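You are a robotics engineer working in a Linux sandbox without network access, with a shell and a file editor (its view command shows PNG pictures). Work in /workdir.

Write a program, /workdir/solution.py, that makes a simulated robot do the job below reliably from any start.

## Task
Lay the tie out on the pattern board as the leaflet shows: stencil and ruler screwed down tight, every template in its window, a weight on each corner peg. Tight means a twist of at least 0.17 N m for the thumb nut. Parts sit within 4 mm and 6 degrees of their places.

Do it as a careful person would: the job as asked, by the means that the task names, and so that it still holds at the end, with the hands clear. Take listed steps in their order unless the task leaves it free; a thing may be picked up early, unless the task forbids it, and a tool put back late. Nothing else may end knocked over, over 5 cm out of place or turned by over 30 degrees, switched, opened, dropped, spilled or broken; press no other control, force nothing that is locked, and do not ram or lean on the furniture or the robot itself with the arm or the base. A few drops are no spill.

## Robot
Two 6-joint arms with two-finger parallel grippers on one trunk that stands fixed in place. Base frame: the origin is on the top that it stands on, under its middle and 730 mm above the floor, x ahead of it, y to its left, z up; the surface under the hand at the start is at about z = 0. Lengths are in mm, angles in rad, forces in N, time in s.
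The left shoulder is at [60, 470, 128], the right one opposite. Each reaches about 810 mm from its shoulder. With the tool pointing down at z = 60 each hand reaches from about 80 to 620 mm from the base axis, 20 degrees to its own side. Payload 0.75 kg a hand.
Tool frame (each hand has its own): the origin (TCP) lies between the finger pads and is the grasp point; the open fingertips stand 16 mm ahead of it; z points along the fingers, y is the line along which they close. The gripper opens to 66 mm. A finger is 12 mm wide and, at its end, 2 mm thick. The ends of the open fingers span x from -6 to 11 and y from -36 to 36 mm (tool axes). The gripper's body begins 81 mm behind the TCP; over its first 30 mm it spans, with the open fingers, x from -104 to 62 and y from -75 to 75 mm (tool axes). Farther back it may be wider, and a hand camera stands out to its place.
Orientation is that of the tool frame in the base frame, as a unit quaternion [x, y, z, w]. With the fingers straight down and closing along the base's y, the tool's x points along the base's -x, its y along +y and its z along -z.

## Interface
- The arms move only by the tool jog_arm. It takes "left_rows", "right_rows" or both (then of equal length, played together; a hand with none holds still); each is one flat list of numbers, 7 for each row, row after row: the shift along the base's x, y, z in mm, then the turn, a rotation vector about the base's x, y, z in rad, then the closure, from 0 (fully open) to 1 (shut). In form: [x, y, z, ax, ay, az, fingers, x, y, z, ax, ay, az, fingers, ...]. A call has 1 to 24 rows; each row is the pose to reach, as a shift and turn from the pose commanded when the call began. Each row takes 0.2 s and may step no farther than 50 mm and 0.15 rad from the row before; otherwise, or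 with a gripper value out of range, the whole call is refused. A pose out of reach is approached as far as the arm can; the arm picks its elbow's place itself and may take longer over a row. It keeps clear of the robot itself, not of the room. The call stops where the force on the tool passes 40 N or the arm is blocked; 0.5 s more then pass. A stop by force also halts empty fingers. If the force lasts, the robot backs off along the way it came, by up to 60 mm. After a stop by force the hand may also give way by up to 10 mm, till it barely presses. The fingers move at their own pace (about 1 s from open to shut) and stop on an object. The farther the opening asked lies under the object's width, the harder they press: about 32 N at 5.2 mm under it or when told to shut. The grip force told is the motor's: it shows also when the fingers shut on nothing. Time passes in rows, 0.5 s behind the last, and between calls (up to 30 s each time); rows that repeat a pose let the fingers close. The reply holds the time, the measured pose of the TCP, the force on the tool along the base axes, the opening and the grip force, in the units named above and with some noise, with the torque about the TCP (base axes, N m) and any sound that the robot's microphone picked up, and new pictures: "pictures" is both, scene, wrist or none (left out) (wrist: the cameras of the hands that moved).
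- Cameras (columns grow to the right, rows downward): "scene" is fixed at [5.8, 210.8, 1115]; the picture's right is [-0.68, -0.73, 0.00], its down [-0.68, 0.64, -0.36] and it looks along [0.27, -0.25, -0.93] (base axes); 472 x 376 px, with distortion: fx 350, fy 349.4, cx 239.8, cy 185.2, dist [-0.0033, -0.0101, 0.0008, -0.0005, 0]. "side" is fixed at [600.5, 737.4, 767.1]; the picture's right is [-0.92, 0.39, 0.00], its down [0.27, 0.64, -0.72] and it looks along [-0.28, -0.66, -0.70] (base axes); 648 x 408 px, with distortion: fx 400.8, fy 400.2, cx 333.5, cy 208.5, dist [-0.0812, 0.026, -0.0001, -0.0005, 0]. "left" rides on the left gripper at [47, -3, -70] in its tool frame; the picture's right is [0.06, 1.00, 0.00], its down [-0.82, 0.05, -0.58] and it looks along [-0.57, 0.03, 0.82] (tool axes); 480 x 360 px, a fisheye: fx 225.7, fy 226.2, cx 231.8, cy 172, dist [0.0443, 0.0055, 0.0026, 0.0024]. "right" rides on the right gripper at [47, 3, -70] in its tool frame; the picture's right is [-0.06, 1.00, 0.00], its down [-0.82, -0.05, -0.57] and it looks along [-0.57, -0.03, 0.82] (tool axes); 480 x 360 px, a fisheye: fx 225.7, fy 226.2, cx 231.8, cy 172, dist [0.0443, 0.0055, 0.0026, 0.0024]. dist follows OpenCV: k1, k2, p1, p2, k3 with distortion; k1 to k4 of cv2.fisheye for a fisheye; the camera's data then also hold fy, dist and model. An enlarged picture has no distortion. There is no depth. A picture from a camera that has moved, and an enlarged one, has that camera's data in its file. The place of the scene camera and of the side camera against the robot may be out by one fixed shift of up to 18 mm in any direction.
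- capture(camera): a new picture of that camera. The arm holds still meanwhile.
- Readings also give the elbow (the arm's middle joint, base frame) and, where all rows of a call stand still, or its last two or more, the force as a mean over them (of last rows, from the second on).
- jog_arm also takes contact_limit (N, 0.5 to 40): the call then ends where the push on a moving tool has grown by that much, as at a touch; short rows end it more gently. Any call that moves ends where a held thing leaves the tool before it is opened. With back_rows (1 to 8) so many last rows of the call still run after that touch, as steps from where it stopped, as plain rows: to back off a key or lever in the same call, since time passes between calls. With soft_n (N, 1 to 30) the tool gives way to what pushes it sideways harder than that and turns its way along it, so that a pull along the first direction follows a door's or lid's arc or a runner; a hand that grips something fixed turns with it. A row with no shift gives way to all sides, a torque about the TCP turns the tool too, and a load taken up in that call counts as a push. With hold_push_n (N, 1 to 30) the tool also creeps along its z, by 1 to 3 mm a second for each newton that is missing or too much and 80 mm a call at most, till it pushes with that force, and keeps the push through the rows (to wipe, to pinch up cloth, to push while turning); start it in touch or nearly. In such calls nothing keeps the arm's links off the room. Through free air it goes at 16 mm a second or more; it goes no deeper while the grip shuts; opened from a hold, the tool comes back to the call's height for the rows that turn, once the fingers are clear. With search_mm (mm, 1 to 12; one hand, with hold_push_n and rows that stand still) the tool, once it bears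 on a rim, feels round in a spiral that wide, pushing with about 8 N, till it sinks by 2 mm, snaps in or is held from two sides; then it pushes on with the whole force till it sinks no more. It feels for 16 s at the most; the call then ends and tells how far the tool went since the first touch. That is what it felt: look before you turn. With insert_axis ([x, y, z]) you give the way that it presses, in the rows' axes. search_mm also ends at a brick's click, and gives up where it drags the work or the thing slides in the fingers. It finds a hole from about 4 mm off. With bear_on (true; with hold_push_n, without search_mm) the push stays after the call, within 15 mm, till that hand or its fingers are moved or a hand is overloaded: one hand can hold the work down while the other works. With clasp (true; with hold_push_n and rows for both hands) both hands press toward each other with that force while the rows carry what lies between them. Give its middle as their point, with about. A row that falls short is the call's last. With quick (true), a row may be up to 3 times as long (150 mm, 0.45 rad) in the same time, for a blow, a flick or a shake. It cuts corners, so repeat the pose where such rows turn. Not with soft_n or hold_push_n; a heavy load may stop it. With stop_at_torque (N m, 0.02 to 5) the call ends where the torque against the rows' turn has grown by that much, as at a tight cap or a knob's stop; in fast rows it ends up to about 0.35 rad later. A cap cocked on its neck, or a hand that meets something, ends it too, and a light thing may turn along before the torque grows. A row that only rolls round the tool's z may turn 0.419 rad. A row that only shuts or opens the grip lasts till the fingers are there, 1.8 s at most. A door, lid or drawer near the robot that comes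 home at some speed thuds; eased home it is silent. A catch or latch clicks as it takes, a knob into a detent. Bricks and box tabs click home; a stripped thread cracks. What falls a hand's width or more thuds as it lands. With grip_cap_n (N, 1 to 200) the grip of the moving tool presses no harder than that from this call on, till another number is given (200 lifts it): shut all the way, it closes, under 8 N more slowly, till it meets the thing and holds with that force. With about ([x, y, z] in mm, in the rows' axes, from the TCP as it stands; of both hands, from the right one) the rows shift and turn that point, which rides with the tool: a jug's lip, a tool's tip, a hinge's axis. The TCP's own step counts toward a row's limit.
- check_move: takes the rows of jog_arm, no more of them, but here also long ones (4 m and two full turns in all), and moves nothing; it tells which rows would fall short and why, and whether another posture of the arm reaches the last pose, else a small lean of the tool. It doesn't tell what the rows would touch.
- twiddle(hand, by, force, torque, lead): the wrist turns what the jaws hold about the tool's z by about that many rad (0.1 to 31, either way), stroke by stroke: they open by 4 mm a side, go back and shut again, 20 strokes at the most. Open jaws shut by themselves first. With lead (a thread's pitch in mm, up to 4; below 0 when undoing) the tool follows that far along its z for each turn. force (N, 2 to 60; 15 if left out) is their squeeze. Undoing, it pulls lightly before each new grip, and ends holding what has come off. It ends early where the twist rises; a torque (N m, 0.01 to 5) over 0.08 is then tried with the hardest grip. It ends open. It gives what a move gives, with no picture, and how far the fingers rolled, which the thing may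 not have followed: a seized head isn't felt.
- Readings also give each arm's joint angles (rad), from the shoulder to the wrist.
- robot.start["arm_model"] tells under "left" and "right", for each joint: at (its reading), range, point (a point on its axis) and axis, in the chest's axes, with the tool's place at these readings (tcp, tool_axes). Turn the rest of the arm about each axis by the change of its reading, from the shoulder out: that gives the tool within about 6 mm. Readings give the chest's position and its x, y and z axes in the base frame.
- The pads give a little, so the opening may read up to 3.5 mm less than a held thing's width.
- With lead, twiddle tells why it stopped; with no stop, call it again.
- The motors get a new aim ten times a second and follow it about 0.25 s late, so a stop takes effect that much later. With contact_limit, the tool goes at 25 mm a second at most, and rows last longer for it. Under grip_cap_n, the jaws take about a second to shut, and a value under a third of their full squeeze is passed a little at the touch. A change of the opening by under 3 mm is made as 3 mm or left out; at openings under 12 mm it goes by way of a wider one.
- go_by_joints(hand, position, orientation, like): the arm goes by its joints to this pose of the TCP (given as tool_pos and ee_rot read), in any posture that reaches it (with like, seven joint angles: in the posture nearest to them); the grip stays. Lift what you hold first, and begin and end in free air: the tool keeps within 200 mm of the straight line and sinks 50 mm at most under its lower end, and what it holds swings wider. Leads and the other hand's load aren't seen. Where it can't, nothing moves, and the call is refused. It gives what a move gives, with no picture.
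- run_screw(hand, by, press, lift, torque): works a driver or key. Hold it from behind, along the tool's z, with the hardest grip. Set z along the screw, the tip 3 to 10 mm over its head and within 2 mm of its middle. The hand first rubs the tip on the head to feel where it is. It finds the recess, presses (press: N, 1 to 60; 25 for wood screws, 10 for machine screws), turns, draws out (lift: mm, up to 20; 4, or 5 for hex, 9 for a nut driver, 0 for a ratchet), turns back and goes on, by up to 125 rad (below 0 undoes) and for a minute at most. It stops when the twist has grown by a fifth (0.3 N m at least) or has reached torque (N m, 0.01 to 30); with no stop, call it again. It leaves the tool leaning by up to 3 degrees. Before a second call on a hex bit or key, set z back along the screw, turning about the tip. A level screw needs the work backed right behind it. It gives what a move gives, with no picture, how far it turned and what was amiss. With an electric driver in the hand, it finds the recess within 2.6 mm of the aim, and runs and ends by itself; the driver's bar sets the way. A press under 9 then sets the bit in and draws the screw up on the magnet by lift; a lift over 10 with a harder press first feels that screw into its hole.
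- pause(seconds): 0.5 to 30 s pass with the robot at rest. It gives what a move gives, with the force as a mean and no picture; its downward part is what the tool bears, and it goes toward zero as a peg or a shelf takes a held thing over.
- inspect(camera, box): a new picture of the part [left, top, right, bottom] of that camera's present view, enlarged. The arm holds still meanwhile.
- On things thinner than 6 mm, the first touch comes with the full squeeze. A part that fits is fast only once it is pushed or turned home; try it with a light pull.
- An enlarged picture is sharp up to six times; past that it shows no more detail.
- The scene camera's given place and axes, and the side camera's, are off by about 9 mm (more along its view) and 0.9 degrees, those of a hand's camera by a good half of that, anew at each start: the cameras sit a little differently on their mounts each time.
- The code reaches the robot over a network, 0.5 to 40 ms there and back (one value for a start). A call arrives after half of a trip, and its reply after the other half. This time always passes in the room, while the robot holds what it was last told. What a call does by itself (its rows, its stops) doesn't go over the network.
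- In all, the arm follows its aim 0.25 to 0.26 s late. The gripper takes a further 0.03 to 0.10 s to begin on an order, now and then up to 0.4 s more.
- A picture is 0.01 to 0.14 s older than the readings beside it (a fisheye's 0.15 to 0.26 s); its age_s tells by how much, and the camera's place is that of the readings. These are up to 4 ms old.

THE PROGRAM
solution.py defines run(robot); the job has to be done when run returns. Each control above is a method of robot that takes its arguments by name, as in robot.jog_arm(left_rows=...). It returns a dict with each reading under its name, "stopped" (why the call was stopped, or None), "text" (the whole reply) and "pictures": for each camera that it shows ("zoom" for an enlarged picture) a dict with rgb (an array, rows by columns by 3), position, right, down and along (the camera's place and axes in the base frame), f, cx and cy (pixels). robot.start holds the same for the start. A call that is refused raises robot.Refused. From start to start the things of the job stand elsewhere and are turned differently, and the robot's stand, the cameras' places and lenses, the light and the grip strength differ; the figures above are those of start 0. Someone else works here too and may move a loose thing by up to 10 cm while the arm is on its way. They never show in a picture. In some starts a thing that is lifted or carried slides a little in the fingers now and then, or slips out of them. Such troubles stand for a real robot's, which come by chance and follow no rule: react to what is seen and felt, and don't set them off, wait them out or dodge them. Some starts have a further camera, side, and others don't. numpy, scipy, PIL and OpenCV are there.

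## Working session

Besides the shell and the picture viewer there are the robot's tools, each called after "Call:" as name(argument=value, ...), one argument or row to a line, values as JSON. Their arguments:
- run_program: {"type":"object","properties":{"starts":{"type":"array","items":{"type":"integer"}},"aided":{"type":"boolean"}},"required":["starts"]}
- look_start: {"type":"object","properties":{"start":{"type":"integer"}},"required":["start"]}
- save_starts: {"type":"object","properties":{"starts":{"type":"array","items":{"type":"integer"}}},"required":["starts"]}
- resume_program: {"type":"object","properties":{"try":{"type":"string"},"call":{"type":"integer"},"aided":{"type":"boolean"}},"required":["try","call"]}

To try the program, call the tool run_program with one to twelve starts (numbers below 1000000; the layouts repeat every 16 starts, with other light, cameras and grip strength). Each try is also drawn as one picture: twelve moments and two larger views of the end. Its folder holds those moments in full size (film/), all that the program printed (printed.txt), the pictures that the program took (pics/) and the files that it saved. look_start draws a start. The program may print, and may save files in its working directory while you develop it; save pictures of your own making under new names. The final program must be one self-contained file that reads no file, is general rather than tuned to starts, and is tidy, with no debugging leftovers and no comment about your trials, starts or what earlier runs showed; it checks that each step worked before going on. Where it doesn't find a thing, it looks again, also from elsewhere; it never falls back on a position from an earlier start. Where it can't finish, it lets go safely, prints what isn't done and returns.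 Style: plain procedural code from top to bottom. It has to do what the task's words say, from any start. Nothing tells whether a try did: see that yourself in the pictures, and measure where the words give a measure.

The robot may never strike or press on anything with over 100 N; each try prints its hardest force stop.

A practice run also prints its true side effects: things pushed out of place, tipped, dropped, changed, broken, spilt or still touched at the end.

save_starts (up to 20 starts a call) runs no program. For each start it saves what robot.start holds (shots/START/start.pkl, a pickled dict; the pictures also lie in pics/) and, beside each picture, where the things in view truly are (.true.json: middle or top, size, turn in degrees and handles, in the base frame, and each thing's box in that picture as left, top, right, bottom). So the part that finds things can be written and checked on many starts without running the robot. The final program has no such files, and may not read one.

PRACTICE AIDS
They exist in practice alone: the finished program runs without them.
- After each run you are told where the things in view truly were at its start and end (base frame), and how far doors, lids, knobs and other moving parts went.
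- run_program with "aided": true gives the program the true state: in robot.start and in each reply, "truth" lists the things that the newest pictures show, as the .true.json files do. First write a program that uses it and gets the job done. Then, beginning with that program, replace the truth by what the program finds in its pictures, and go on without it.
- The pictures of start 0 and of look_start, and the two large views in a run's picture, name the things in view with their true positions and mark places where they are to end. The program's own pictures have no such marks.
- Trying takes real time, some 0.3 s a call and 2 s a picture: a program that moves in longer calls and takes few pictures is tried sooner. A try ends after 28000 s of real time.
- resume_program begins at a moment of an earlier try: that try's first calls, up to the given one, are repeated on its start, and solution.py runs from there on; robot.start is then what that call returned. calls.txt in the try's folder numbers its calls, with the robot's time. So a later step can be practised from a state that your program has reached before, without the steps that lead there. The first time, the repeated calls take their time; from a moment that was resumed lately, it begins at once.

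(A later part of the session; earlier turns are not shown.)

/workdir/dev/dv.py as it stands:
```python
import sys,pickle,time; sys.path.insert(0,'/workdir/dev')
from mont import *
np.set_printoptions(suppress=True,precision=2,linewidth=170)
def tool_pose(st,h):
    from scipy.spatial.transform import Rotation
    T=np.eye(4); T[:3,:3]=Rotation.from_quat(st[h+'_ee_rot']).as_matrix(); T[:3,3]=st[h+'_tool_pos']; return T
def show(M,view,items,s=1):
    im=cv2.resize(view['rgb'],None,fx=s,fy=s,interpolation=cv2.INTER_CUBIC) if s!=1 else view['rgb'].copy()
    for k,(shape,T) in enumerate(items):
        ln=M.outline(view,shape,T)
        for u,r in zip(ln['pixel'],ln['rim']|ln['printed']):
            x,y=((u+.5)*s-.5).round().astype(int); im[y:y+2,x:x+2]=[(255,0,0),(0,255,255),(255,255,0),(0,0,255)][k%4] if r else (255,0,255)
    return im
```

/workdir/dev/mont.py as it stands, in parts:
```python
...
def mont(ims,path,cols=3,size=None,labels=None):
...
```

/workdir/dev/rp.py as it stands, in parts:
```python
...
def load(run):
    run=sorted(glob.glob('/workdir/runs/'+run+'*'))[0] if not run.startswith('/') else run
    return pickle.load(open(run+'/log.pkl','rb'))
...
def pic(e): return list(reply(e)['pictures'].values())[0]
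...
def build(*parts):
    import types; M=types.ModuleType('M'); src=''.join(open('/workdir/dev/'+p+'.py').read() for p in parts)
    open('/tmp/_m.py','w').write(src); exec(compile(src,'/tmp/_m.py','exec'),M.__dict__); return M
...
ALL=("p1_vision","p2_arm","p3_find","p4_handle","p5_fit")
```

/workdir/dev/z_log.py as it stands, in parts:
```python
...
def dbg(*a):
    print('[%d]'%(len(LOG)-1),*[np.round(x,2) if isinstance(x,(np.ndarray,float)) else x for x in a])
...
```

Call:
run_program(
  starts=[52,53,54,55,56,57,58,59,60,61,62,66],
)

```text
start 52: the program ran to its end; ended at 1332 s after 986 calls; force stops 0; side effects: none; picture: runs/041_start52/film.png
truly, at the start (base frame, mm): pattern board middle [395.0, -10.0, 28.0], turned -90.0 degrees; tie stencil middle [385.0, 374.0, 21.0], turned 90.0 degrees; guide ruler middle [230.0, -10.0, 20.0], turned -90.0 degrees; knot template middle [405.0, -357.0, 21.0], turned 32.0 degrees; upper blade template middle [504.0, -268.0, 21.0], turned -78.0 degrees; middle blade template middle [310.0, -408.0, 21.0], turned -80.0 degrees; lower blade template middle [310.0, -260.0, 21.0], turned -100.0 degrees; tip template middle [407.0, -444.0, 21.0], turned -105.0 degrees; collar template middle [524.0, -335.0, 19.0], turned 21.0 degrees; collar template middle [391.0, -265.0, 21.0], turned -75.0 degrees; pattern weight middle [228.0, 175.0, 20.0], turned -90.0 degrees; pattern weight middle [228.0, -195.0, 20.0], turned -90.0 degrees; pattern weight middle [228.0, -285.0, 20.0], turned -90.0 degrees; pattern weight middle [228.0, -375.0, 20.0], turned -90.0 degrees; thumb nut middle [81.0, 293.0, 8.0], turned 171.0 degrees; thumb nut middle [261.0, 390.0, 17.0], turned 60.0 degrees
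truly, at the end (base frame, mm): pattern board middle [393.0, -10.0, 28.0], turned -91.0 degrees; tie stencil middle [393.0, -9.0, 37.0], turned -90.0 degrees; guide ruler middle [331.0, -10.0, 31.0], turned -90.0 degrees; knot template middle [416.0, 72.0, 37.0], turned -90.0 degrees; upper blade template middle [417.0, 30.0, 37.0], turned -90.0 degrees; middle blade template middle [417.0, -6.0, 37.0], turned -91.0 degrees; lower blade template middle [417.0, -46.0, 37.0], turned -91.0 degrees; tip template middle [414.0, -83.0, 37.0], turned -90.0 degrees; collar template middle [379.0, 71.0, 37.0], turned -91.0 degrees; collar template middle [454.0, 70.0, 37.0], turned -91.0 degrees; pattern weight middle [470.0, 146.0, 28.0], turned -102.0 degrees; pattern weight middle [466.0, -169.0, 28.0], turned -60.0 degrees; pattern weight middle [320.0, 149.0, 28.0], turned -154.0 degrees; pattern weight middle [317.0, -167.0, 28.0], turned -58.0 degrees; thumb nut middle [329.0, -105.0, 41.0], turned -106.0 degrees; thumb nut middle [331.0, 85.0, 41.0], turned 12.0 degrees
The tie is laid out.

start 53: the program ran to its end; ended at 1374 s after 1001 calls; force stops 0; side effects: none; picture: runs/041_start53/film.png
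truly, at the start (base frame, mm): pattern board middle [390.0, -1.0, 28.0], turned -90.0 degrees; tie stencil middle [407.0, 400.0, 21.0], turned 19.0 degrees; guide ruler middle [225.0, -3.0, 20.0], turned -90.0 degrees; knot template middle [389.0, -328.0, 21.0], turned -70.0 degrees; upper blade template middle [303.0, -352.0, 21.0], turned -70.0 degrees; middle blade template middle [340.0, -441.0, 21.0], turned -171.0 degrees; lower blade template middle [308.0, -252.0, 21.0], turned -100.0 degrees; tip template middle [450.0, -411.0, 21.0], turned -148.0 degrees; collar template middle [473.0, -326.0, 21.0], turned -110.0 degrees; collar template middle [398.0, -264.0, 21.0], turned 163.0 degrees; pattern weight middle [222.0, 182.0, 20.0], turned -90.0 degrees; pattern weight middle [225.0, -188.0, 20.0], turned -90.0 degrees; pattern weight middle [226.0, -278.0, 20.0], turned -90.0 degrees; pattern weight middle [227.0, -368.0, 20.0], turned -90.0 degrees; thumb nut middle [209.0, 401.0, 17.0], turned -91.0 degrees; thumb nut middle [76.0, 256.0, 8.0], turned -12.0 degrees
truly, at the end (base frame, mm): pattern board middle [393.0, 6.0, 28.0], turned -90.0 degrees; tie stencil middle [393.0, 6.0, 37.0], turned -90.0 degrees; guide ruler middle [331.0, 6.0, 31.0], turned -90.0 degrees; knot template middle [416.0, 89.0, 37.0], turned -90.0 degrees; upper blade template middle [417.0, 47.0, 37.0], turned -90.0 degrees; middle blade template middle [417.0, 9.0, 37.0], turned -90.0 degrees; lower blade template middle [417.0, -31.0, 37.0], turned -91.0 degrees; tip template middle [414.0, -67.0, 37.0], turned -90.0 degrees; collar template middle [379.0, 87.0, 37.0], turned -91.0 degrees; collar template middle [453.0, 86.0, 37.0], turned -90.0 degrees; pattern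 weight middle [468.0, 163.0, 28.0], turned -135.0 degrees; pattern weight middle [467.0, -152.0, 28.0], turned -63.0 degrees; pattern weight middle [318.0, 166.0, 28.0], turned -112.0 degrees; pattern weight middle [317.0, -152.0, 28.0], turned -51.0 degrees; thumb nut middle [329.0, -88.0, 41.0], turned -77.0 degrees; thumb nut middle [330.0, 102.0, 41.0], turned 16.0 degrees
The tie is laid out.

start 54: the program ran to its end; ended at 1598 s after 1173 calls; force stops 0; side effects: none; picture: runs/041_start54/film.png
truly, at the start (base frame, mm): pattern board middle [395.0, -10.0, 28.0], turned -90.0 degrees; tie stencil middle [343.0, 310.0, 21.0], turned -177.0 degrees; guide ruler middle [230.0, -10.0, 20.0], turned -90.0 degrees; knot template middle [328.0, -376.0, 21.0], turned -136.0 degrees; upper blade template middle [466.0, -243.0, 21.0], turned 68.0 degrees; middle blade template middle [328.0, -462.0, 17.0], turned -69.0 degrees; lower blade template middle [310.0, -260.0, 21.0], turned -100.0 degrees; tip template middle [462.0, -420.0, 21.0], turned -43.0 degrees; collar template middle [474.0, -335.0, 21.0], turned -110.0 degrees; collar template middle [391.0, -265.0, 21.0], turned -75.0 degrees; pattern weight middle [228.0, 175.0, 20.0], turned -90.0 degrees; pattern weight middle [228.0, -195.0, 20.0], turned -90.0 degrees; pattern weight middle [228.0, -285.0, 20.0], turned -90.0 degrees; pattern weight middle [228.0, -375.0, 20.0], turned -90.0 degrees; thumb nut middle [58.0, 298.0, 8.0], turned 59.0 degrees; thumb nut middle [83.0, 167.0, 8.0], turned 137.0 degrees
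truly, at the end (base frame, mm): pattern board middle [389.0, -13.0, 28.0], turned -91.0 degrees; tie stencil middle [389.0, -13.0, 37.0], turned -91.0 degrees; guide ruler middle [325.0, -11.0, 31.0], turned -91.0 degrees; knot template middle [412.0, 69.0, 37.0], turned -91.0 degrees; upper blade template middle [413.0, 28.0, 37.0], turned -91.0 degrees; middle blade template middle [412.0, -11.0, 37.0], turned -90.0 degrees; lower blade template middle [411.0, -51.0, 37.0], turned -91.0 degrees; tip template middle [409.0, -86.0, 37.0], turned -91.0 degrees; collar template middle [375.0, 68.0, 37.0], turned -91.0 degrees; collar template middle [449.0, 67.0, 37.0], turned -91.0 degrees; pattern weight middle [465.0, 144.0, 28.0], turned -124.0 degrees; pattern weight middle [462.0, -171.0, 28.0], turned -56.0 degrees; pattern weight middle [315.0, 145.0, 28.0], turned -112.0 degrees; pattern weight middle [311.0, -171.0, 28.0], turned -40.0 degrees; thumb nut middle [324.0, -107.0, 41.0], turned 79.0 degrees; thumb nut middle [327.0, 83.0, 41.0], turned 132.0 degrees
The tie is laid out.

start 55: the program ran to its end; ended at 1366 s after 1032 calls; force stops 0; side effects: none; picture: runs/041_start55/film.png
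truly, at the start (base frame, mm): pattern board middle [395.0, 40.0, 28.0], turned -90.0 degrees; tie stencil middle [385.0, 412.0, 21.0], turned 14.0 degrees; guide ruler middle [230.0, 40.0, 20.0], turned -90.0 degrees; knot template middle [391.0, -286.0, 21.0], turned -70.0 degrees; upper blade template middle [469.0, -212.0, 21.0], turned -105.0 degrees; middle blade template middle [327.0, -411.0, 18.0], turned 121.0 degrees; lower blade template middle [311.0, -233.0, 21.0], turned -153.0 degrees; tip template middle [442.0, -369.0, 21.0], turned -85.0 degrees; collar template middle [489.0, -276.0, 21.0], turned 95.0 degrees; collar template middle [391.0, -215.0, 21.0], turned -75.0 degrees; pattern weight middle [228.0, 225.0, 20.0], turned -90.0 degrees; pattern weight middle [228.0, -145.0, 20.0], turned -90.0 degrees; pattern weight middle [228.0, -235.0, 20.0], turned -90.0 degrees; pattern weight middle [228.0, -325.0, 20.0], turned -90.0 degrees; thumb nut middle [120.0, 219.0, 8.0], turned 52.0 degrees; thumb nut middle [170.0, 353.0, 12.0], turned 85.0 degrees
truly, at the end (base frame, mm): pattern board middle [391.0, 38.0, 28.0], turned -90.0 degrees; tie stencil middle [391.0, 38.0, 37.0], turned -90.0 degrees; guide ruler middle [328.0, 37.0, 31.0], turned -90.0 degrees; knot template middle [413.0, 121.0, 37.0], turned -90.0 degrees; upper blade template middle [415.0, 77.0, 37.0], turned -90.0 degrees; middle blade template middle [415.0, 39.0, 37.0], turned -90.0 degrees; lower blade template middle [415.0, 0.0, 37.0], turned -90.0 degrees; tip template middle [413.0, -35.0, 37.0], turned -90.0 degrees; collar template middle [376.0, 118.0, 37.0], turned -89.0 degrees; collar template middle [450.0, 120.0, 37.0], turned -90.0 degrees; pattern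 weight middle [465.0, 195.0, 28.0], turned -123.0 degrees; pattern weight middle [466.0, -120.0, 28.0], turned -66.0 degrees; pattern weight middle [317.0, 195.0, 28.0], turned -146.0 degrees; pattern weight middle [317.0, -121.0, 28.0], turned -84.0 degrees; thumb nut middle [328.0, 133.0, 41.0], turned 54.0 degrees; thumb nut middle [328.0, -57.0, 41.0], turned 131.0 degrees
The tie is laid out.

start 56: the program ran to its end; ended at 1572 s after 1250 calls; force stops 0; side effects: none; picture: runs/041_start56/film.png
truly, at the start (base frame, mm): pattern board middle [403.0, -11.0, 28.0], turned -90.0 degrees; tie stencil middle [455.0, 364.0, 21.0], turned -27.0 degrees; guide ruler middle [238.0, -11.0, 20.0], turned -90.0 degrees; knot template middle [398.0, -337.0, 21.0], turned -70.0 degrees; upper blade template middle [477.0, -263.0, 21.0], turned -105.0 degrees; middle blade template middle [343.0, -418.0, 21.0], turned 110.0 degrees; lower blade template middle [317.0, -261.0, 21.0], turned -100.0 degrees; tip template middle [503.0, -464.0, 18.0], turned -113.0 degrees; collar template middle [482.0, -336.0, 21.0], turned -110.0 degrees; collar template middle [398.0, -250.0, 21.0], turned -52.0 degrees; pattern weight middle [236.0, 174.0, 20.0], turned -90.0 degrees; pattern weight middle [236.0, -196.0, 20.0], turned -90.0 degrees; pattern weight middle [235.0, -286.0, 20.0], turned -90.0 degrees; pattern weight middle [235.0, -376.0, 20.0], turned -90.0 degrees; thumb nut middle [228.0, 419.0, 17.0], turned -22.0 degrees; thumb nut middle [140.0, 124.0, 8.0], turned 47.0 degrees
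truly, at the end (base frame, mm): pattern board middle [399.0, -9.0, 28.0], turned -91.0 degrees; tie stencil middle [400.0, -8.0, 37.0], turned -91.0 degrees; guide ruler middle [337.0, -7.0, 31.0], turned -91.0 degrees; knot template middle [423.0, 74.0, 37.0], turned -91.0 degrees; upper blade template middle [424.0, 31.0, 37.0], turned -91.0 degrees; middle blade template middle [424.0, -5.0, 37.0], turned -91.0 degrees; lower blade template middle [422.0, -46.0, 37.0], turned -91.0 degrees; tip template middle [420.0, -82.0, 37.0], turned -91.0 degrees; collar template middle [386.0, 73.0, 37.0], turned -91.0 degrees; collar template middle [460.0, 72.0, 37.0], turned -92.0 degrees; pattern weight middle [476.0, 147.0, 28.0], turned -117.0 degrees; pattern weight middle [470.0, -168.0, 28.0], turned -65.0 degrees; pattern weight middle [326.0, 152.0, 28.0], turned -111.0 degrees; pattern weight middle [322.0, -166.0, 28.0], turned -64.0 degrees; thumb nut middle [334.0, -103.0, 41.0], turned -18.0 degrees; thumb nut middle [337.0, 87.0, 41.0], turned 72.0 degrees
The tie is laid out.

start 57: the program ran to its end; ended at 1404 s after 1035 calls; force stops 1, the hardest at 40 N; side effects: none; picture: runs/041_start57/film.png
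truly, at the start (base frame, mm): pattern board middle [398.0, 12.0, 28.0], turned -90.0 degrees; tie stencil middle [382.0, 404.0, 21.0], turned 54.0 degrees; guide ruler middle [233.0, 11.0, 20.0], turned -90.0 degrees; knot template middle [372.0, -317.0, 21.0], turned 5.0 degrees; upper blade template middle [474.0, -240.0, 21.0], turned -105.0 degrees; middle blade template middle [371.0, -417.0, 21.0], turned 144.0 degrees; lower blade template middle [315.0, -239.0, 21.0], turned -100.0 degrees; tip template middle [504.0, -406.0, 21.0], turned 27.0 degrees; collar template middle [480.0, -313.0, 21.0], turned -110.0 degrees; collar template middle [407.0, -231.0, 21.0], turned -25.0 degrees; pattern weight middle [230.0, 196.0, 20.0], turned -90.0 degrees; pattern weight middle [232.0, -174.0, 20.0], turned -90.0 degrees; pattern weight middle [233.0, -264.0, 20.0], turned -90.0 degrees; pattern weight middle [234.0, -354.0, 20.0], turned -90.0 degrees; thumb nut middle [147.0, 328.0, 8.0], turned 40.0 degrees; thumb nut middle [188.0, 413.0, 17.0], turned -58.0 degrees
truly, at the end (base frame, mm): pattern board middle [396.0, 12.0, 28.0], turned -90.0 degrees; tie stencil middle [396.0, 13.0, 37.0], turned -90.0 degrees; guide ruler middle [333.0, 12.0, 31.0], turned -90.0 degrees; knot template middle [418.0, 95.0, 37.0], turned -90.0 degrees; upper blade template middle [419.0, 53.0, 37.0], turned -90.0 degrees; middle blade template middle [420.0, 16.0, 37.0], turned -90.0 degrees; lower blade template middle [420.0, -25.0, 37.0], turned -91.0 degrees; tip template middle [417.0, -60.0, 37.0], turned -90.0 degrees; collar template middle [381.0, 93.0, 37.0], turned -90.0 degrees; collar template middle [455.0, 92.0, 37.0], turned -90.0 degrees; pattern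 weight middle [471.0, 170.0, 28.0], turned -141.0 degrees; pattern weight middle [471.0, -145.0, 28.0], turned -62.0 degrees; pattern weight middle [322.0, 170.0, 28.0], turned -142.0 degrees; pattern weight middle [321.0, -145.0, 28.0], turned -52.0 degrees; thumb nut middle [333.0, 107.0, 41.0], turned -5.0 degrees; thumb nut middle [333.0, -83.0, 41.0], turned -29.0 degrees
The tie is laid out.

start 58: the program ran to its end; ended at 1380 s after 1015 calls; force stops 0; side effects: none; picture: runs/041_start58/film.png
truly, at the start (base frame, mm): pattern board middle [394.0, -14.0, 28.0], turned -91.0 degrees; tie stencil middle [397.0, 383.0, 21.0], turned -61.0 degrees; guide ruler middle [230.0, -11.0, 20.0], turned -91.0 degrees; knot template middle [490.0, -450.0, 21.0], turned 152.0 degrees; upper blade template middle [465.0, -267.0, 21.0], turned -106.0 degrees; middle blade template middle [319.0, -392.0, 21.0], turned -28.0 degrees; lower blade template middle [306.0, -263.0, 21.0], turned -101.0 degrees; tip template middle [412.0, -436.0, 21.0], turned 150.0 degrees; collar template middle [470.0, -340.0, 21.0], turned -111.0 degrees; collar template middle [401.0, -278.0, 21.0], turned 74.0 degrees; pattern weight middle [230.0, 174.0, 20.0], turned -91.0 degrees; pattern weight middle [225.0, -196.0, 20.0], turned -91.0 degrees; pattern weight middle [224.0, -286.0, 20.0], turned -91.0 degrees; pattern weight middle [223.0, -376.0, 20.0], turned -91.0 degrees; thumb nut middle [190.0, 240.0, 17.0], turned -63.0 degrees; thumb nut middle [122.0, 196.0, 8.0], turned -87.0 degrees
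truly, at the end (base frame, mm): pattern board middle [393.0, -13.0, 28.0], turned -91.0 degrees; tie stencil middle [394.0, -13.0, 37.0], turned -91.0 degrees; guide ruler middle [331.0, -12.0, 31.0], turned -90.0 degrees; knot template middle [417.0, 69.0, 37.0], turned -91.0 degrees; upper blade template middle [418.0, 25.0, 37.0], turned -90.0 degrees; middle blade template middle [418.0, -12.0, 37.0], turned -91.0 degrees; lower blade template middle [417.0, -51.0, 37.0], turned -91.0 degrees; tip template middle [414.0, -86.0, 37.0], turned -91.0 degrees; collar template middle [379.0, 68.0, 37.0], turned -91.0 degrees; collar template middle [454.0, 67.0, 37.0], turned -91.0 degrees; pattern weight middle [469.0, 143.0, 28.0], turned -136.0 degrees; pattern weight middle [466.0, -173.0, 28.0], turned -67.0 degrees; pattern weight middle [320.0, 146.0, 28.0], turned -133.0 degrees; pattern weight middle [316.0, -169.0, 28.0], turned -76.0 degrees; thumb nut middle [331.0, 82.0, 41.0], turned -111.0 degrees; thumb nut middle [329.0, -108.0, 41.0], turned -89.0 degrees
The tie is laid out.

start 59: the program ran to its end; ended at 1424 s after 1029 calls; force stops 0; side effects: none; picture: runs/041_start59/film.png
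truly, at the start (base frame, mm): pattern board middle [398.0, -8.0, 28.0], turned -90.0 degrees; tie stencil middle [374.0, 386.0, 21.0], turned 96.0 degrees; guide ruler middle [233.0, -8.0, 20.0], turned -90.0 degrees; knot template middle [394.0, -335.0, 21.0], turned -70.0 degrees; upper blade template middle [474.0, -235.0, 21.0], turned -91.0 degrees; middle blade template middle [358.0, -433.0, 21.0], turned 69.0 degrees; lower blade template middle [314.0, -258.0, 21.0], turned -100.0 degrees; tip template middle [505.0, -323.0, 21.0], turned -170.0 degrees; collar template middle [305.0, -334.0, 21.0], turned -116.0 degrees; collar template middle [418.0, -237.0, 21.0], turned -14.0 degrees; pattern weight middle [231.0, 177.0, 20.0], turned -90.0 degrees; pattern weight middle [232.0, -193.0, 20.0], turned -90.0 degrees; pattern weight middle [232.0, -283.0, 20.0], turned -90.0 degrees; pattern weight middle [232.0, -373.0, 20.0], turned -90.0 degrees; thumb nut middle [136.0, 263.0, 8.0], turned -135.0 degrees; thumb nut middle [85.0, 151.0, 8.0], turned 125.0 degrees
truly, at the end (base frame, mm): pattern board middle [397.0, -10.0, 28.0], turned -90.0 degrees; tie stencil middle [397.0, -9.0, 37.0], turned -90.0 degrees; guide ruler middle [334.0, -10.0, 31.0], turned -90.0 degrees; knot template middle [419.0, 72.0, 37.0], turned -90.0 degrees; upper blade template middle [421.0, 30.0, 37.0], turned -90.0 degrees; middle blade template middle [421.0, -7.0, 37.0], turned -90.0 degrees; lower blade template middle [420.0, -47.0, 37.0], turned -90.0 degrees; tip template middle [418.0, -82.0, 37.0], turned -90.0 degrees; collar template middle [382.0, 72.0, 37.0], turned -90.0 degrees; collar template middle [455.0, 72.0, 37.0], turned -90.0 degrees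; pattern weight middle [472.0, 149.0, 28.0], turned -121.0 degrees; pattern weight middle [473.0, -168.0, 28.0], turned -43.0 degrees; pattern weight middle [321.0, 149.0, 28.0], turned -149.0 degrees; pattern weight middle [323.0, -168.0, 28.0], turned -38.0 degrees; thumb nut middle [334.0, -105.0, 41.0], turned -81.0 degrees; thumb nut middle [333.0, 85.0, 41.0], turned 132.0 degrees
The tie is laid out.

start 60: the program ran to its end; ended at 690 s after 452 calls; force stops 1, the hardest at 41 N; side effects: none; picture: runs/041_start60/film.png
truly, at the start (base frame, mm): pattern board middle [402.0, -1.0, 28.0], turned -90.0 degrees; tie stencil middle [497.0, 316.0, 21.0], turned -3.0 degrees; guide ruler middle [237.0, 0.0, 20.0], turned -90.0 degrees; knot template middle [496.0, -453.0, 18.0], turned 5.0 degrees; upper blade template middle [474.0, -254.0, 21.0], turned -105.0 degrees; middle blade template middle [314.0, -399.0, 21.0], turned -80.0 degrees; lower blade template middle [315.0, -251.0, 21.0], turned -100.0 degrees; tip template middle [409.0, -429.0, 21.0], turned 46.0 degrees; collar template middle [479.0, -327.0, 21.0], turned -110.0 degrees; collar template middle [408.0, -321.0, 21.0], turned -127.0 degrees; pattern weight middle [236.0, 185.0, 20.0], turned -90.0 degrees; pattern weight middle [233.0, -185.0, 20.0], turned -90.0 degrees; pattern weight middle [233.0, -275.0, 20.0], turned -90.0 degrees; pattern weight middle [232.0, -365.0, 20.0], turned -90.0 degrees; thumb nut middle [162.0, 304.0, 8.0], turned 138.0 degrees; thumb nut middle [55.0, 298.0, 8.0], turned 167.0 degrees
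truly, at the end (base frame, mm): pattern board middle [401.0, 0.0, 28.0], turned -90.0 degrees; tie stencil middle [402.0, -1.0, 37.0], turned -90.0 degrees; guide ruler middle [338.0, 0.0, 31.0], turned -90.0 degrees; knot template middle [496.0, -454.0, 18.0], turned 3.0 degrees; upper blade template middle [474.0, -254.0, 21.0], turned -105.0 degrees; middle blade template middle [356.0, -302.0, 21.0], turned -89.0 degrees; lower blade template middle [316.0, -246.0, 21.0], turned -91.0 degrees; tip template middle [409.0, -429.0, 21.0], turned 46.0 degrees; collar template middle [479.0, -327.0, 21.0], turned -110.0 degrees; collar template middle [408.0, -320.0, 21.0], turned -127.0 degrees; pattern weight middle [236.0, 185.0, 20.0], turned -90.0 degrees; pattern weight middle [233.0, -185.0, 20.0], turned -90.0 degrees; pattern weight middle [233.0, -275.0, 20.0], turned -90.0 degrees; pattern weight middle [232.0, -365.0, 20.0], turned -90.0 degrees; thumb nut middle [339.0, 95.0, 41.0], turned 164.0 degrees; thumb nut middle [55.0, 298.0, 8.0], turned 167.0 degrees
Not in place: nut, blue template, red template, orange template, purple template, yellow template, teal template, pink template, weight, weight, weight, weight

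start 61: the program ran to its end; ended at 1401 s after 1057 calls; force stops 0; side effects: none; picture: runs/041_start61/film.png
truly, at the start (base frame, mm): pattern board middle [394.0, -5.0, 28.0], turned -91.0 degrees; tie stencil middle [419.0, 373.0, 21.0], turned 85.0 degrees; guide ruler middle [229.0, -3.0, 20.0], turned -91.0 degrees; knot template middle [384.0, -332.0, 21.0], turned -71.0 degrees; upper blade template middle [456.0, -262.0, 21.0], turned 4.0 degrees; middle blade template middle [327.0, -450.0, 20.0], turned -83.0 degrees; lower blade template middle [305.0, -254.0, 21.0], turned -101.0 degrees; tip template middle [410.0, -421.0, 21.0], turned 26.0 degrees; collar template middle [495.0, -330.0, 21.0], turned -2.0 degrees; collar template middle [385.0, -261.0, 21.0], turned -76.0 degrees; pattern weight middle [230.0, 182.0, 20.0], turned -91.0 degrees; pattern weight middle [224.0, -188.0, 20.0], turned -91.0 degrees; pattern weight middle [223.0, -278.0, 20.0], turned -91.0 degrees; pattern weight middle [221.0, -368.0, 20.0], turned -91.0 degrees; thumb nut middle [236.0, 397.0, 17.0], turned -84.0 degrees; thumb nut middle [124.0, 126.0, 8.0], turned -57.0 degrees
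truly, at the end (base frame, mm): pattern board middle [393.0, -6.0, 28.0], turned -91.0 degrees; tie stencil middle [394.0, -5.0, 37.0], turned -91.0 degrees; guide ruler middle [331.0, -5.0, 31.0], turned -91.0 degrees; knot template middle [417.0, 76.0, 37.0], turned -91.0 degrees; upper blade template middle [417.0, 34.0, 37.0], turned -91.0 degrees; middle blade template middle [417.0, -3.0, 37.0], turned -92.0 degrees; lower blade template middle [416.0, -43.0, 37.0], turned -91.0 degrees; tip template middle [414.0, -79.0, 37.0], turned -91.0 degrees; collar template middle [380.0, 76.0, 37.0], turned -91.0 degrees; collar template middle [454.0, 73.0, 37.0], turned -91.0 degrees; pattern weight middle [470.0, 151.0, 28.0], turned -115.0 degrees; pattern weight middle [465.0, -166.0, 28.0], turned -40.0 degrees; pattern weight middle [321.0, 152.0, 28.0], turned -138.0 degrees; pattern weight middle [316.0, -163.0, 28.0], turned -60.0 degrees; thumb nut middle [329.0, -100.0, 41.0], turned -92.0 degrees; thumb nut middle [331.0, 90.0, 41.0], turned -58.0 degrees
The tie is laid out.

start 62: the program ran to its end; ended at 1412 s after 1067 calls; force stops 0; side effects: none; picture: runs/041_start62/film.png
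truly, at the start (base frame, mm): pattern board middle [392.0, 20.0, 28.0], turned -89.0 degrees; tie stencil middle [390.0, 432.0, 21.0], turned 158.0 degrees; guide ruler middle [227.0, 16.0, 20.0], turned -89.0 degrees; knot template middle [330.0, -309.0, 21.0], turned -152.0 degrees; upper blade template middle [404.0, -239.0, 21.0], turned -12.0 degrees; middle blade template middle [315.0, -380.0, 21.0], turned -79.0 degrees; lower blade template middle [312.0, -232.0, 21.0], turned -99.0 degrees; tip template middle [451.0, -419.0, 21.0], turned -172.0 degrees; collar template middle [419.0, -310.0, 21.0], turned 145.0 degrees; collar template middle [530.0, -385.0, 17.0], turned 23.0 degrees; pattern weight middle [222.0, 201.0, 20.0], turned -89.0 degrees; pattern weight middle [229.0, -169.0, 20.0], turned -89.0 degrees; pattern weight middle [231.0, -259.0, 20.0], turned -89.0 degrees; pattern weight middle [232.0, -349.0, 20.0], turned -89.0 degrees; thumb nut middle [70.0, 120.0, 8.0], turned 63.0 degrees; thumb nut middle [183.0, 424.0, 17.0], turned -43.0 degrees
truly, at the end (base frame, mm): pattern board middle [387.0, 18.0, 28.0], turned -89.0 degrees; tie stencil middle [387.0, 18.0, 37.0], turned -89.0 degrees; guide ruler middle [325.0, 17.0, 31.0], turned -89.0 degrees; knot template middle [408.0, 101.0, 37.0], turned -89.0 degrees; upper blade template middle [410.0, 59.0, 37.0], turned -89.0 degrees; middle blade template middle [411.0, 21.0, 37.0], turned -89.0 degrees; lower blade template middle [411.0, -19.0, 37.0], turned -89.0 degrees; tip template middle [409.0, -55.0, 37.0], turned -89.0 degrees; collar template middle [372.0, 98.0, 37.0], turned -89.0 degrees; collar template middle [446.0, 99.0, 37.0], turned -89.0 degrees; pattern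 weight middle [461.0, 176.0, 28.0], turned -123.0 degrees; pattern weight middle [465.0, -139.0, 28.0], turned -75.0 degrees; pattern weight middle [312.0, 175.0, 28.0], turned -132.0 degrees; pattern weight middle [315.0, -141.0, 28.0], turned -76.0 degrees; thumb nut middle [323.0, 112.0, 41.0], turned 41.0 degrees; thumb nut middle [325.0, -78.0, 41.0], turned -54.0 degrees
The tie is laid out.

start 66: the program ran to its end; ended at 1420 s after 1066 calls; force stops 1, the hardest at 47 N; side effects: none; picture: runs/041_start66/film.png
truly, at the start (base frame, mm): pattern board middle [395.0, -10.0, 28.0], turned -90.0 degrees; tie stencil middle [334.0, 358.0, 21.0], turned -82.0 degrees; guide ruler middle [230.0, -10.0, 20.0], turned -90.0 degrees; knot template middle [391.0, -337.0, 21.0], turned -70.0 degrees; upper blade template middle [483.0, -268.0, 21.0], turned -110.0 degrees; middle blade template middle [306.0, -381.0, 21.0], turned 81.0 degrees; lower blade template middle [310.0, -260.0, 21.0], turned -100.0 degrees; tip template middle [402.0, -426.0, 21.0], turned 146.0 degrees; collar template middle [474.0, -335.0, 21.0], turned -110.0 degrees; collar template middle [498.0, -424.0, 21.0], turned -149.0 degrees; pattern weight middle [228.0, 175.0, 20.0], turned -90.0 degrees; pattern weight middle [228.0, -195.0, 20.0], turned -90.0 degrees; pattern weight middle [228.0, -285.0, 20.0], turned -90.0 degrees; pattern weight middle [228.0, -375.0, 20.0], turned -90.0 degrees; thumb nut middle [177.0, 364.0, 11.0], turned -17.0 degrees; thumb nut middle [133.0, 351.0, 8.0], turned -48.0 degrees
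truly, at the end (base frame, mm): pattern board middle [389.0, -15.0, 28.0], turned -91.0 degrees; tie stencil middle [389.0, -14.0, 37.0], turned -91.0 degrees; guide ruler middle [326.0, -14.0, 31.0], turned -90.0 degrees; knot template middle [412.0, 68.0, 37.0], turned -91.0 degrees; upper blade template middle [413.0, 26.0, 37.0], turned -91.0 degrees; middle blade template middle [413.0, -12.0, 37.0], turned -91.0 degrees; lower blade template middle [412.0, -52.0, 37.0], turned -91.0 degrees; tip template middle [410.0, -87.0, 37.0], turned -91.0 degrees; collar template middle [375.0, 67.0, 37.0], turned -91.0 degrees; collar template middle [449.0, 66.0, 37.0], turned -91.0 degrees; pattern weight middle [465.0, 144.0, 28.0], turned 64.0 degrees; pattern weight middle [463.0, -173.0, 28.0], turned -44.0 degrees; pattern weight middle [316.0, 143.0, 28.0], turned -136.0 degrees; pattern weight middle [313.0, -172.0, 28.0], turned -59.0 degrees; thumb nut middle [327.0, 81.0, 41.0], turned -102.0 degrees; thumb nut middle [325.0, -109.0, 41.0], turned -21.0 degrees
The tie is laid out.
```

```bash
cd /workdir; for s in 57 60 66; do echo == $s; grep -B6 -A4 "passed its limit" runs/041_start$s/dbg.txt | cut -c1-170; done; echo; sed -n '/checkpoint p3/,$p' runs/041_start60/dbg.txt | cut -c1-150 | head -50; grep -c "out of reach" runs/041_*/dbg.txt | grep -v ":0"; grep -l "not be confirmed" runs/041_*/dbg.txt; grep DROPPED runs/041_*/dbg.txt
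```

```text
== 57
[940] sighted 0.87 542 [ 0.89 -1.48 -0.17] [-0.05 -0.1   0.1 ]
[941] spot weight [ 319.2  -187.33   14.  ] 0.39 40 0.31 24.4 [ 318.53 -188.47   17.35]
[944] sighted 0.82 527 [-0.16 -0.13 -0.15] [-0.11 -0.05  0.08]
[945] spot weight [ 319.69 -188.55   14.  ] 0.8 112 0.56 28.67 [ 317.92 -185.32   19.47]
[945] INSTALL weight right 1.02 False 50 0.0
[949] locate weight 0.79 97 0.55 [ 318.52 -184.66   19.8 ] [0.6  0.66 0.34] 28.15
  [957] STOPPED stopped in row 3 (right hand): the force on the tool passed its limit at 40 N (the readings are from after the stop); the commanded pose is now the me
[957] at grip [2.75 5.58 0.05 0.36]
[957] closed 65.8 [2.75 5.58 0.05 0.36]
[959] INSTALL weight right 1.0 False 50 0.0
[965] locate weight 0.86 91 0.62 [ 318.06 -183.74   19.4 ] [-0.46  0.92 -0.4 ] 29.61
== 60
 [-0.74  0.   -0.67 21.56]]
[380] locate nut 0.57 80 0.38 [ 362.82 -318.19   12.39] [-1.11  1.84 -0.24] 95.52
[380] STAND UP nut right 11.82 95.52 37.24 [[ 0.53 -0.   -0.85 10.11]
 [-0.   -1.    0.    0.  ]
 [-0.85  0.   -0.53 19.89]]
[382] locate nut 0.59 82 0.37 [ 365.5  -318.97   12.55] [ 2.68 -0.78  0.16] 95.51
  [387] STOPPED stopped in row 2 (right hand): the force on the tool passed its limit at 41 N (the readings are from after the stop); the commanded pose is now the me
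[387] at grip [5.24 9.96 1.09 1.1 ]
[387] closed 43.7 [5.24 9.96 1.09 1.1 ]
[389] STAND UP nut right 12.66 95.51 37.24 [[ 0.53 -0.   -0.85 10.11]
 [-0.   -1.    0.    0.  ]
== 66
[824] spot weight [409.08  79.36  38.8 ] 0.22 4 0.1 0.01 [406.37  47.56  24.84]
[827] sighted 0.77 508 [ 0.02  0.33 -0.25] [-0.01  0.05  0.01]
[828] spot weight [408.82  76.33  38.8 ] 0.11 3 0.05 0.04 [396.56  61.22  24.8 ]
[832] spot weight [344.21 159.14  38.8 ] 0.93 126 0.59 0.76 [346.63 157.22  25.51]
[832] INSTALL weight left 0.02 False 50 0.0
[835] locate weight 0.92 112 0.76 [347.02 156.39  25.6 ] [ 0.39 -0.83  0.09] 0.06
  [842] STOPPED stopped in row 3 (left hand): the force on the tool passed its limit at 47 N (the readings are from after the stop); the commanded pose is now the mea
[842] at grip [ 1.39 12.65  0.05  0.83]
[842] closed 66.0 [ 1.39 12.65  0.05  0.83]
[844] INSTALL weight left 0.72 False 50 0.0
[847] locate weight 0.93 114 0.77 [347.17 156.31  25.77] [ 0.15 -0.08  0.16] 0.14

checkpoint p3 351
[351] STAND UP nut right 7.66 55.14 25.78 [[ 0.87 -0.   -0.49  4.06]
 [-0.   -1.    0.    0.  ]
 [-0.49  0.   -0.87 23.55]]
[358] locate nut 0.0 1 0.0 [ 310.84 -419.08    0.  ] [-17.3  -14.33  -7.3 ] 0.0
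[371] spot nut [ 361.13 -319.96   14.  ] 0.62 88 0.53 98.51 [ 354.74 -328.64   12.39]
[371] STAND UP nut right 11.32 98.51 25.78 [[ 0.3  -0.   -0.95 12.26]
 [-0.   -1.    0.    0.  ]
 [-0.95  0.   -0.3  17.06]]
[375] locate nut 0.6 84 0.57 [ 363.92 -320.03   12.63] [9.18 8.61 0.23] 85.11
[375] STAND UP nut right 10.3 85.11 37.24 [[ 0.67 -0.   -0.74  8.16]
 [-0.   -1.    0.    0.  ]
 [-0.74  0.   -0.67 21.56]]
[380] locate nut 0.57 80 0.38 [ 362.82 -318.19   12.39] [-1.11  1.84 -0.24] 95.52
[380] STAND UP nut right 11.82 95.52 37.24 [[ 0.53 -0.   -0.85 10.11]
 [-0.   -1.    0.    0.  ]
 [-0.85  0.   -0.53 19.89]]
[382] locate nut 0.59 82 0.37 [ 365.5  -318.97   12.55] [ 2.68 -0.78  0.16] 95.51
  [387] STOPPED stopped in row 2 (right hand): the force on the tool passed its limit at 41 N (the readings are from after the stop); the commanded po
[387] at grip [5.24 9.96 1.09 1.1 ]
[387] closed 43.7 [5.24 9.96 1.09 1.1 ]
[389] STAND UP nut right 12.66 95.51 37.24 [[ 0.53 -0.   -0.85 10.11]
 [-0.   -1.    0.    0.  ]
 [-0.85  0.   -0.53 19.89]]
[395] locate nut 0.6 83 0.38 [ 369.83 -314.92   21.62] [4.34 4.05 9.07] 96.8
[403] at grip [1.87 3.13 0.08 0.61]
[404] closed 0.0 [10.13  0.7   1.21  0.6 ]
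[406] STAND UP nut right 13.47 96.8 37.24 [[-0.51  0.   -0.86 13.47]
 [ 0.    1.    0.    0.  ]
 [ 0.86  0.   -0.51 14.32]]
[412] locate nut 0.63 88 0.46 [ 360.05 -314.17   15.29] [-9.78  0.75 -6.33] 63.29
[412] STAND UP nut right 6.52 63.29 25.78 [[ 0.79 -0.   -0.61  5.94]
 [-0.   -1.    0.    0.  ]
 [-0.61  0.   -0.79 22.83]]
[417] locate nut 0.6 84 0.57 [ 367.8  -307.31   12.64] [ 7.75  6.86 -2.65] 84.79
[417] STAND UP nut right 11.35 84.79 25.78 [[-0.51  0.   -0.86 13.43]
 [ 0.    1.    0.    0.  ]
 [ 0.86  0.   -0.51 14.45]]
[422] locate nut 0.6 84 0.51 [ 367.8  -308.62   19.85] [-0.   -1.31  7.21] 122.23
[422] STAND UP nut right 16.61 122.23 25.78 [[ 0.11  0.   -0.99 13.36]
 [ 0.    1.    0.    0.  ]
 [ 0.99  0.    0.11  5.37]]
[424] locate nut 0.6 84 0.56 [ 363.02 -311.58    7.2 ] [ -4.78  -2.96 -12.65] 62.65
[424] STAND UP nut right 6.89 62.65 25.78 [[ 0.8 -0.  -0.6  5.8]
 [-0.  -1.   0.   0. ]
 [-0.6  0.  -0.8 22.9]]
[429] locate nut 0.6 84 0.56 [ 367.42 -306.07   21.53] [ 4.4   5.51 14.33] 83.2
[429] STAND UP nut right 10.76 83.2 37.24 [[-0.7   0.   -0.72 12.08]
 [ 0.    1.    0.    0.  ]
 [ 0.72  0.   -0.7  17.36]]
runs/041_start55/dbg.txt:[821] DROPPED weight [230.27 220.    56.32]
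runs/041_start55/dbg.txt:[865] DROPPED weight [ 226.22 -146.93   80.09]
runs/041_start55/dbg.txt:[958] DROPPED weight [ 225.31 -327.56   82.68]
runs/041_start56/dbg.txt:[1172] DROPPED weight [ 296.45 -272.51   82.68]
runs/041_start57/dbg.txt:[143] DROPPED stencil [330.82 249.6   88.7 ]
runs/041_start57/dbg.txt:[322] DROPPED nut [193.04 413.68  55.45]
runs/041_start57/dbg.txt:[937] DROPPED weight [ 318.22 -136.96   80.05]
runs/041_start58/dbg.txt:[135] DROPPED stencil [385.81 378.05  59.4 ]
runs/041_start58/dbg.txt:[904] DROPPED weight [145.29  -2.69  81.85]
runs/041_start66/dbg.txt:[802] DROPPED weight [364.21 143.22  80.83]
runs/041_start66/dbg.txt:[924] DROPPED weight [ 231.89 -283.88   81.31]
runs/041_start66/dbg.txt:[938] DROPPED weight [198.81 -87.55  81.32]
```

```bash
cd /workdir; grep "spot nut" runs/041_start60/dbg.txt | cut -c1-140; echo; cat runs/0{28,31,36,39,41}_start*/dbg.txt | grep "spot nut\|locate nut" | python3 -c "
import sys,re
R=[]
for l in sys.stdin:
    m=re.match(r'\[\d+\] spot nut \[([^\]]*)\] (\S+) (\S+) (\S+) (\S+)',l)
    if m: R.append(('spot',float(m[2]),int(m[3]),float(m[4]),float(m[5]),m[1]))
    m=re.match(r'\[\d+\] locate nut (\S+) (\S+) (\S+) \[([^\]]*)\] \[[^\]]*\] (\S+)',l)
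    if m: R.append(('loc',float(m[1]),int(m[2]),float(m[3]),float(m[5]),m[4]))
import numpy as np
up=[r for r in R if r[4]<17 and r[1]>0.52]; print('upright',len(up),np.percentile([r[1] for r in up],[0,2,5,25,50]))
print(sorted((r[1],r[2],r[0],r[5]) for r in up)[:8])
for r in sorted([r for r in R if r[4]>=17 and r[1]>0.45],key=lambda r:r[1]): print(r[0],r[1],r[2],r[3],round(r[4]),np.array(r[5].split(),float).round().astype(int),end=' | ')
"; cat > dev/t87.py <<'E'
from rp import *
M=build(*ALL)
ims=[];lab=[]
L=load('041_start60')
import re
idx=[int(m[1]) for l in open('/workdir/runs/041_start60/dbg.txt') if (m:=re.match(r'\[(\d+)\] spot nut',l))][:4]
for i in idx+[375,idx[0]-1]: ims.append(pic(L[i])['rgb']); lab.append('60:%d'%i)
for s,i in ((57,949),(66,835)): ims.append(pic(load('041_start%d'%s)[i])['rgb']); lab.append('%d:%d'%(s,i))
mont(ims,'/workdir/v/a1.png',4,None,lab)
n=0;st=[]
for d in sorted(glob.glob('/workdir/runs/041_*')+glob.glob('/workdir/runs/036_*')):
    L=load(d)
    for i,e in enumerate(L):
        if e['kw'].get('contact_limit')==6 and e['r']:
            n+=1
            if e['r']['stopped'] and 'reach' not in e['r']['text']:
                h='left' if 'left_rows' in e['kw'] else 'right'; rows=np.array(e['kw'][h+'_rows']).reshape(-1,7)
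                p=[x['r'] for x in L[:i] if x['r'] and h+'_tool_pos' in x['r']][-1]
                st.append((d[-11:],i,round(rows[-1,2]-(e['r'][h+'_tool_pos'][2]-p[h+'_tool_pos'][2]),1)))
print(n,st)
E
cd dev; python3 t87.py
```

```text
[105] spot nut [159.66 306.11  14.  ] 0.95 76 0.52 0.28 [159.49 307.03   0.79]
[122] spot nut [ 324.86 -404.96   14.  ] 0.6 84 0.57 55.14 [ 328.14 -404.75    7.3 ]
[371] spot nut [ 361.13 -319.96   14.  ] 0.62 88 0.53 98.51 [ 354.74 -328.64   12.39]

upright 276 [0.68   0.79   0.8075 0.91   0.96  ]
[(0.68, 54, 'spot', '239.22 419.18  14.  '), (0.7, 56, 'spot', '417.05 285.54  14.  '), (0.75, 60, 'loc', '137.52   0.93   1.97'), (0.75, 60, 'loc', '138.83   1.69   1.84'), (0.78, 62, 'spot', '125.89 157.95  14.  '), (0.79, 63, 'loc', '139.24   1.67   1.17'), (0.79, 63, 'loc', '140.69   1.54   1.4 '), (0.79, 63, 'spot', ' 72.99 121.82  14.  ')]
spot 0.51 31 0.37 49 [ 339 -435   14] | loc 0.57 80 0.38 96 [ 363 -318   12] | loc 0.59 82 0.37 96 [ 366 -319   13] | loc 0.59 83 0.56 86 [ 368 -307   13] | spot 0.6 84 0.57 55 [ 325 -405   14] | loc 0.6 84 0.57 85 [ 364 -320   13] | loc 0.6 83 0.38 97 [ 370 -315   22] | loc 0.6 84 0.57 85 [ 368 -307   13] | loc 0.6 84 0.51 122 [ 368 -309   20] | loc 0.6 84 0.56 63 [ 363 -312    7] | loc 0.6 84 0.56 83 [ 367 -306   22] | loc 0.6 84 0.52 59 [ 359 -316   17] | loc 0.6 84 0.55 63 [ 363 -312    7] | loc 0.6 83 0.54 89 [ 359 -313   22] | spot 0.61 103 0.3 180 [ 46 200  14] | spot 0.62 88 0.53 99 [ 361 -320   14] | loc 0.63 88 0.46 63 [ 360 -314   15] | spot 0.65 108 0.3 180 [ 94 123  14] | loc 0.65 108 0.3 180 [ 96 120  14] | spot 0.66 107 0.31 90 [407 286  14] | loc 0.68 94 0.5 90 [179 349  12] | loc 0.7 97 0.52 90 [179 350  12] | loc 0.7 97 0.48 93 [389 286  21] | loc 0.71 100 0.51 90 [179 349  12] | loc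 0.75 89 0.4 42 [394 284  14] | spot 0.76 104 0.55 90 [172 348  14] | loc 0.79 131 0.4 178 [415 286  24] | loc 0.8 94 0.44 54 [180 366   7] | loc 0.81 97 0.47 54 [180 366   7] | loc 0.81 101 0.48 54 [180 366   6] | spot 0.81 101 0.45 43 [388 279  14] | loc 0.81 96 0.41 179 [ 43 195  14] | loc 0.82 99 0.44 54 [180 366   6] | loc 0.82 98 0.44 54 [181 366   7] | loc 0.83 100 0.43 54 [181 366   6] | loc 0.84 101 0.48 54 [181 367   6] | loc 0.84 101 0.46 54 [181 366   6] | loc 0.85 102 0.47 54 [181 367   7] | loc 0.85 102 0.49 54 [181 367   6] | loc 0.85 100 0.46 54 [181 366   6] | spot 0.86 120 0.54 90 [171 349  14] | loc 0.86 103 0.47 54 [181 366   7] | loc 0.86 102 0.46 54 [181 366   6] | loc 0.86 103 0.48 54 [181 367   6] | loc 0.87 130 0.51 179 [415 285  26] | loc 0.87 104 0.47 54 [181 366   7] | spot 0.87 120 0.52 90 [172 348  14] | loc 0.88 106 0.45 54 [180 366   6] | loc 0.88 106 0.45 54 [181 366   6] | spot 0.9 110 0.55 54 [172 364  14] | loc 0.9 83 0.48 54 [180 366   7] | spot 0.91 111 0.52 54 [174 364  14] | spot 0.92 111 0.57 54 [171 364  14] | spot 0.93 113 0.59 54 [171 364  14] | 475 [('036_start40', 948, np.float64(-1.1)), ('036_start41', 830, np.float64(0.1)), ('036_start43', 357, np.float64(-3.2)), ('036_start43', 385, np.float64(-3.8)), ('036_start46', 469, np.float64(62.9)), ('036_start47', 337, np.float64(-4.5)), ('036_start51', 876, np.float64(-0.2)), ('041_start56', 1183, np.float64(-0.8)), ('041_start57', 899, np.float64(-0.6)), ('041_start57', 952, np.float64(-9.1)), ('041_start57', 968, np.float64(-7.2)), ('041_start60', 384, np.float64(-8.8)), ('041_start60', 397, np.float64(-3.1)), ('041_start66', 837, np.float64(-12.8)), ('041_start66', 849, np.float64(-12.4))]
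```

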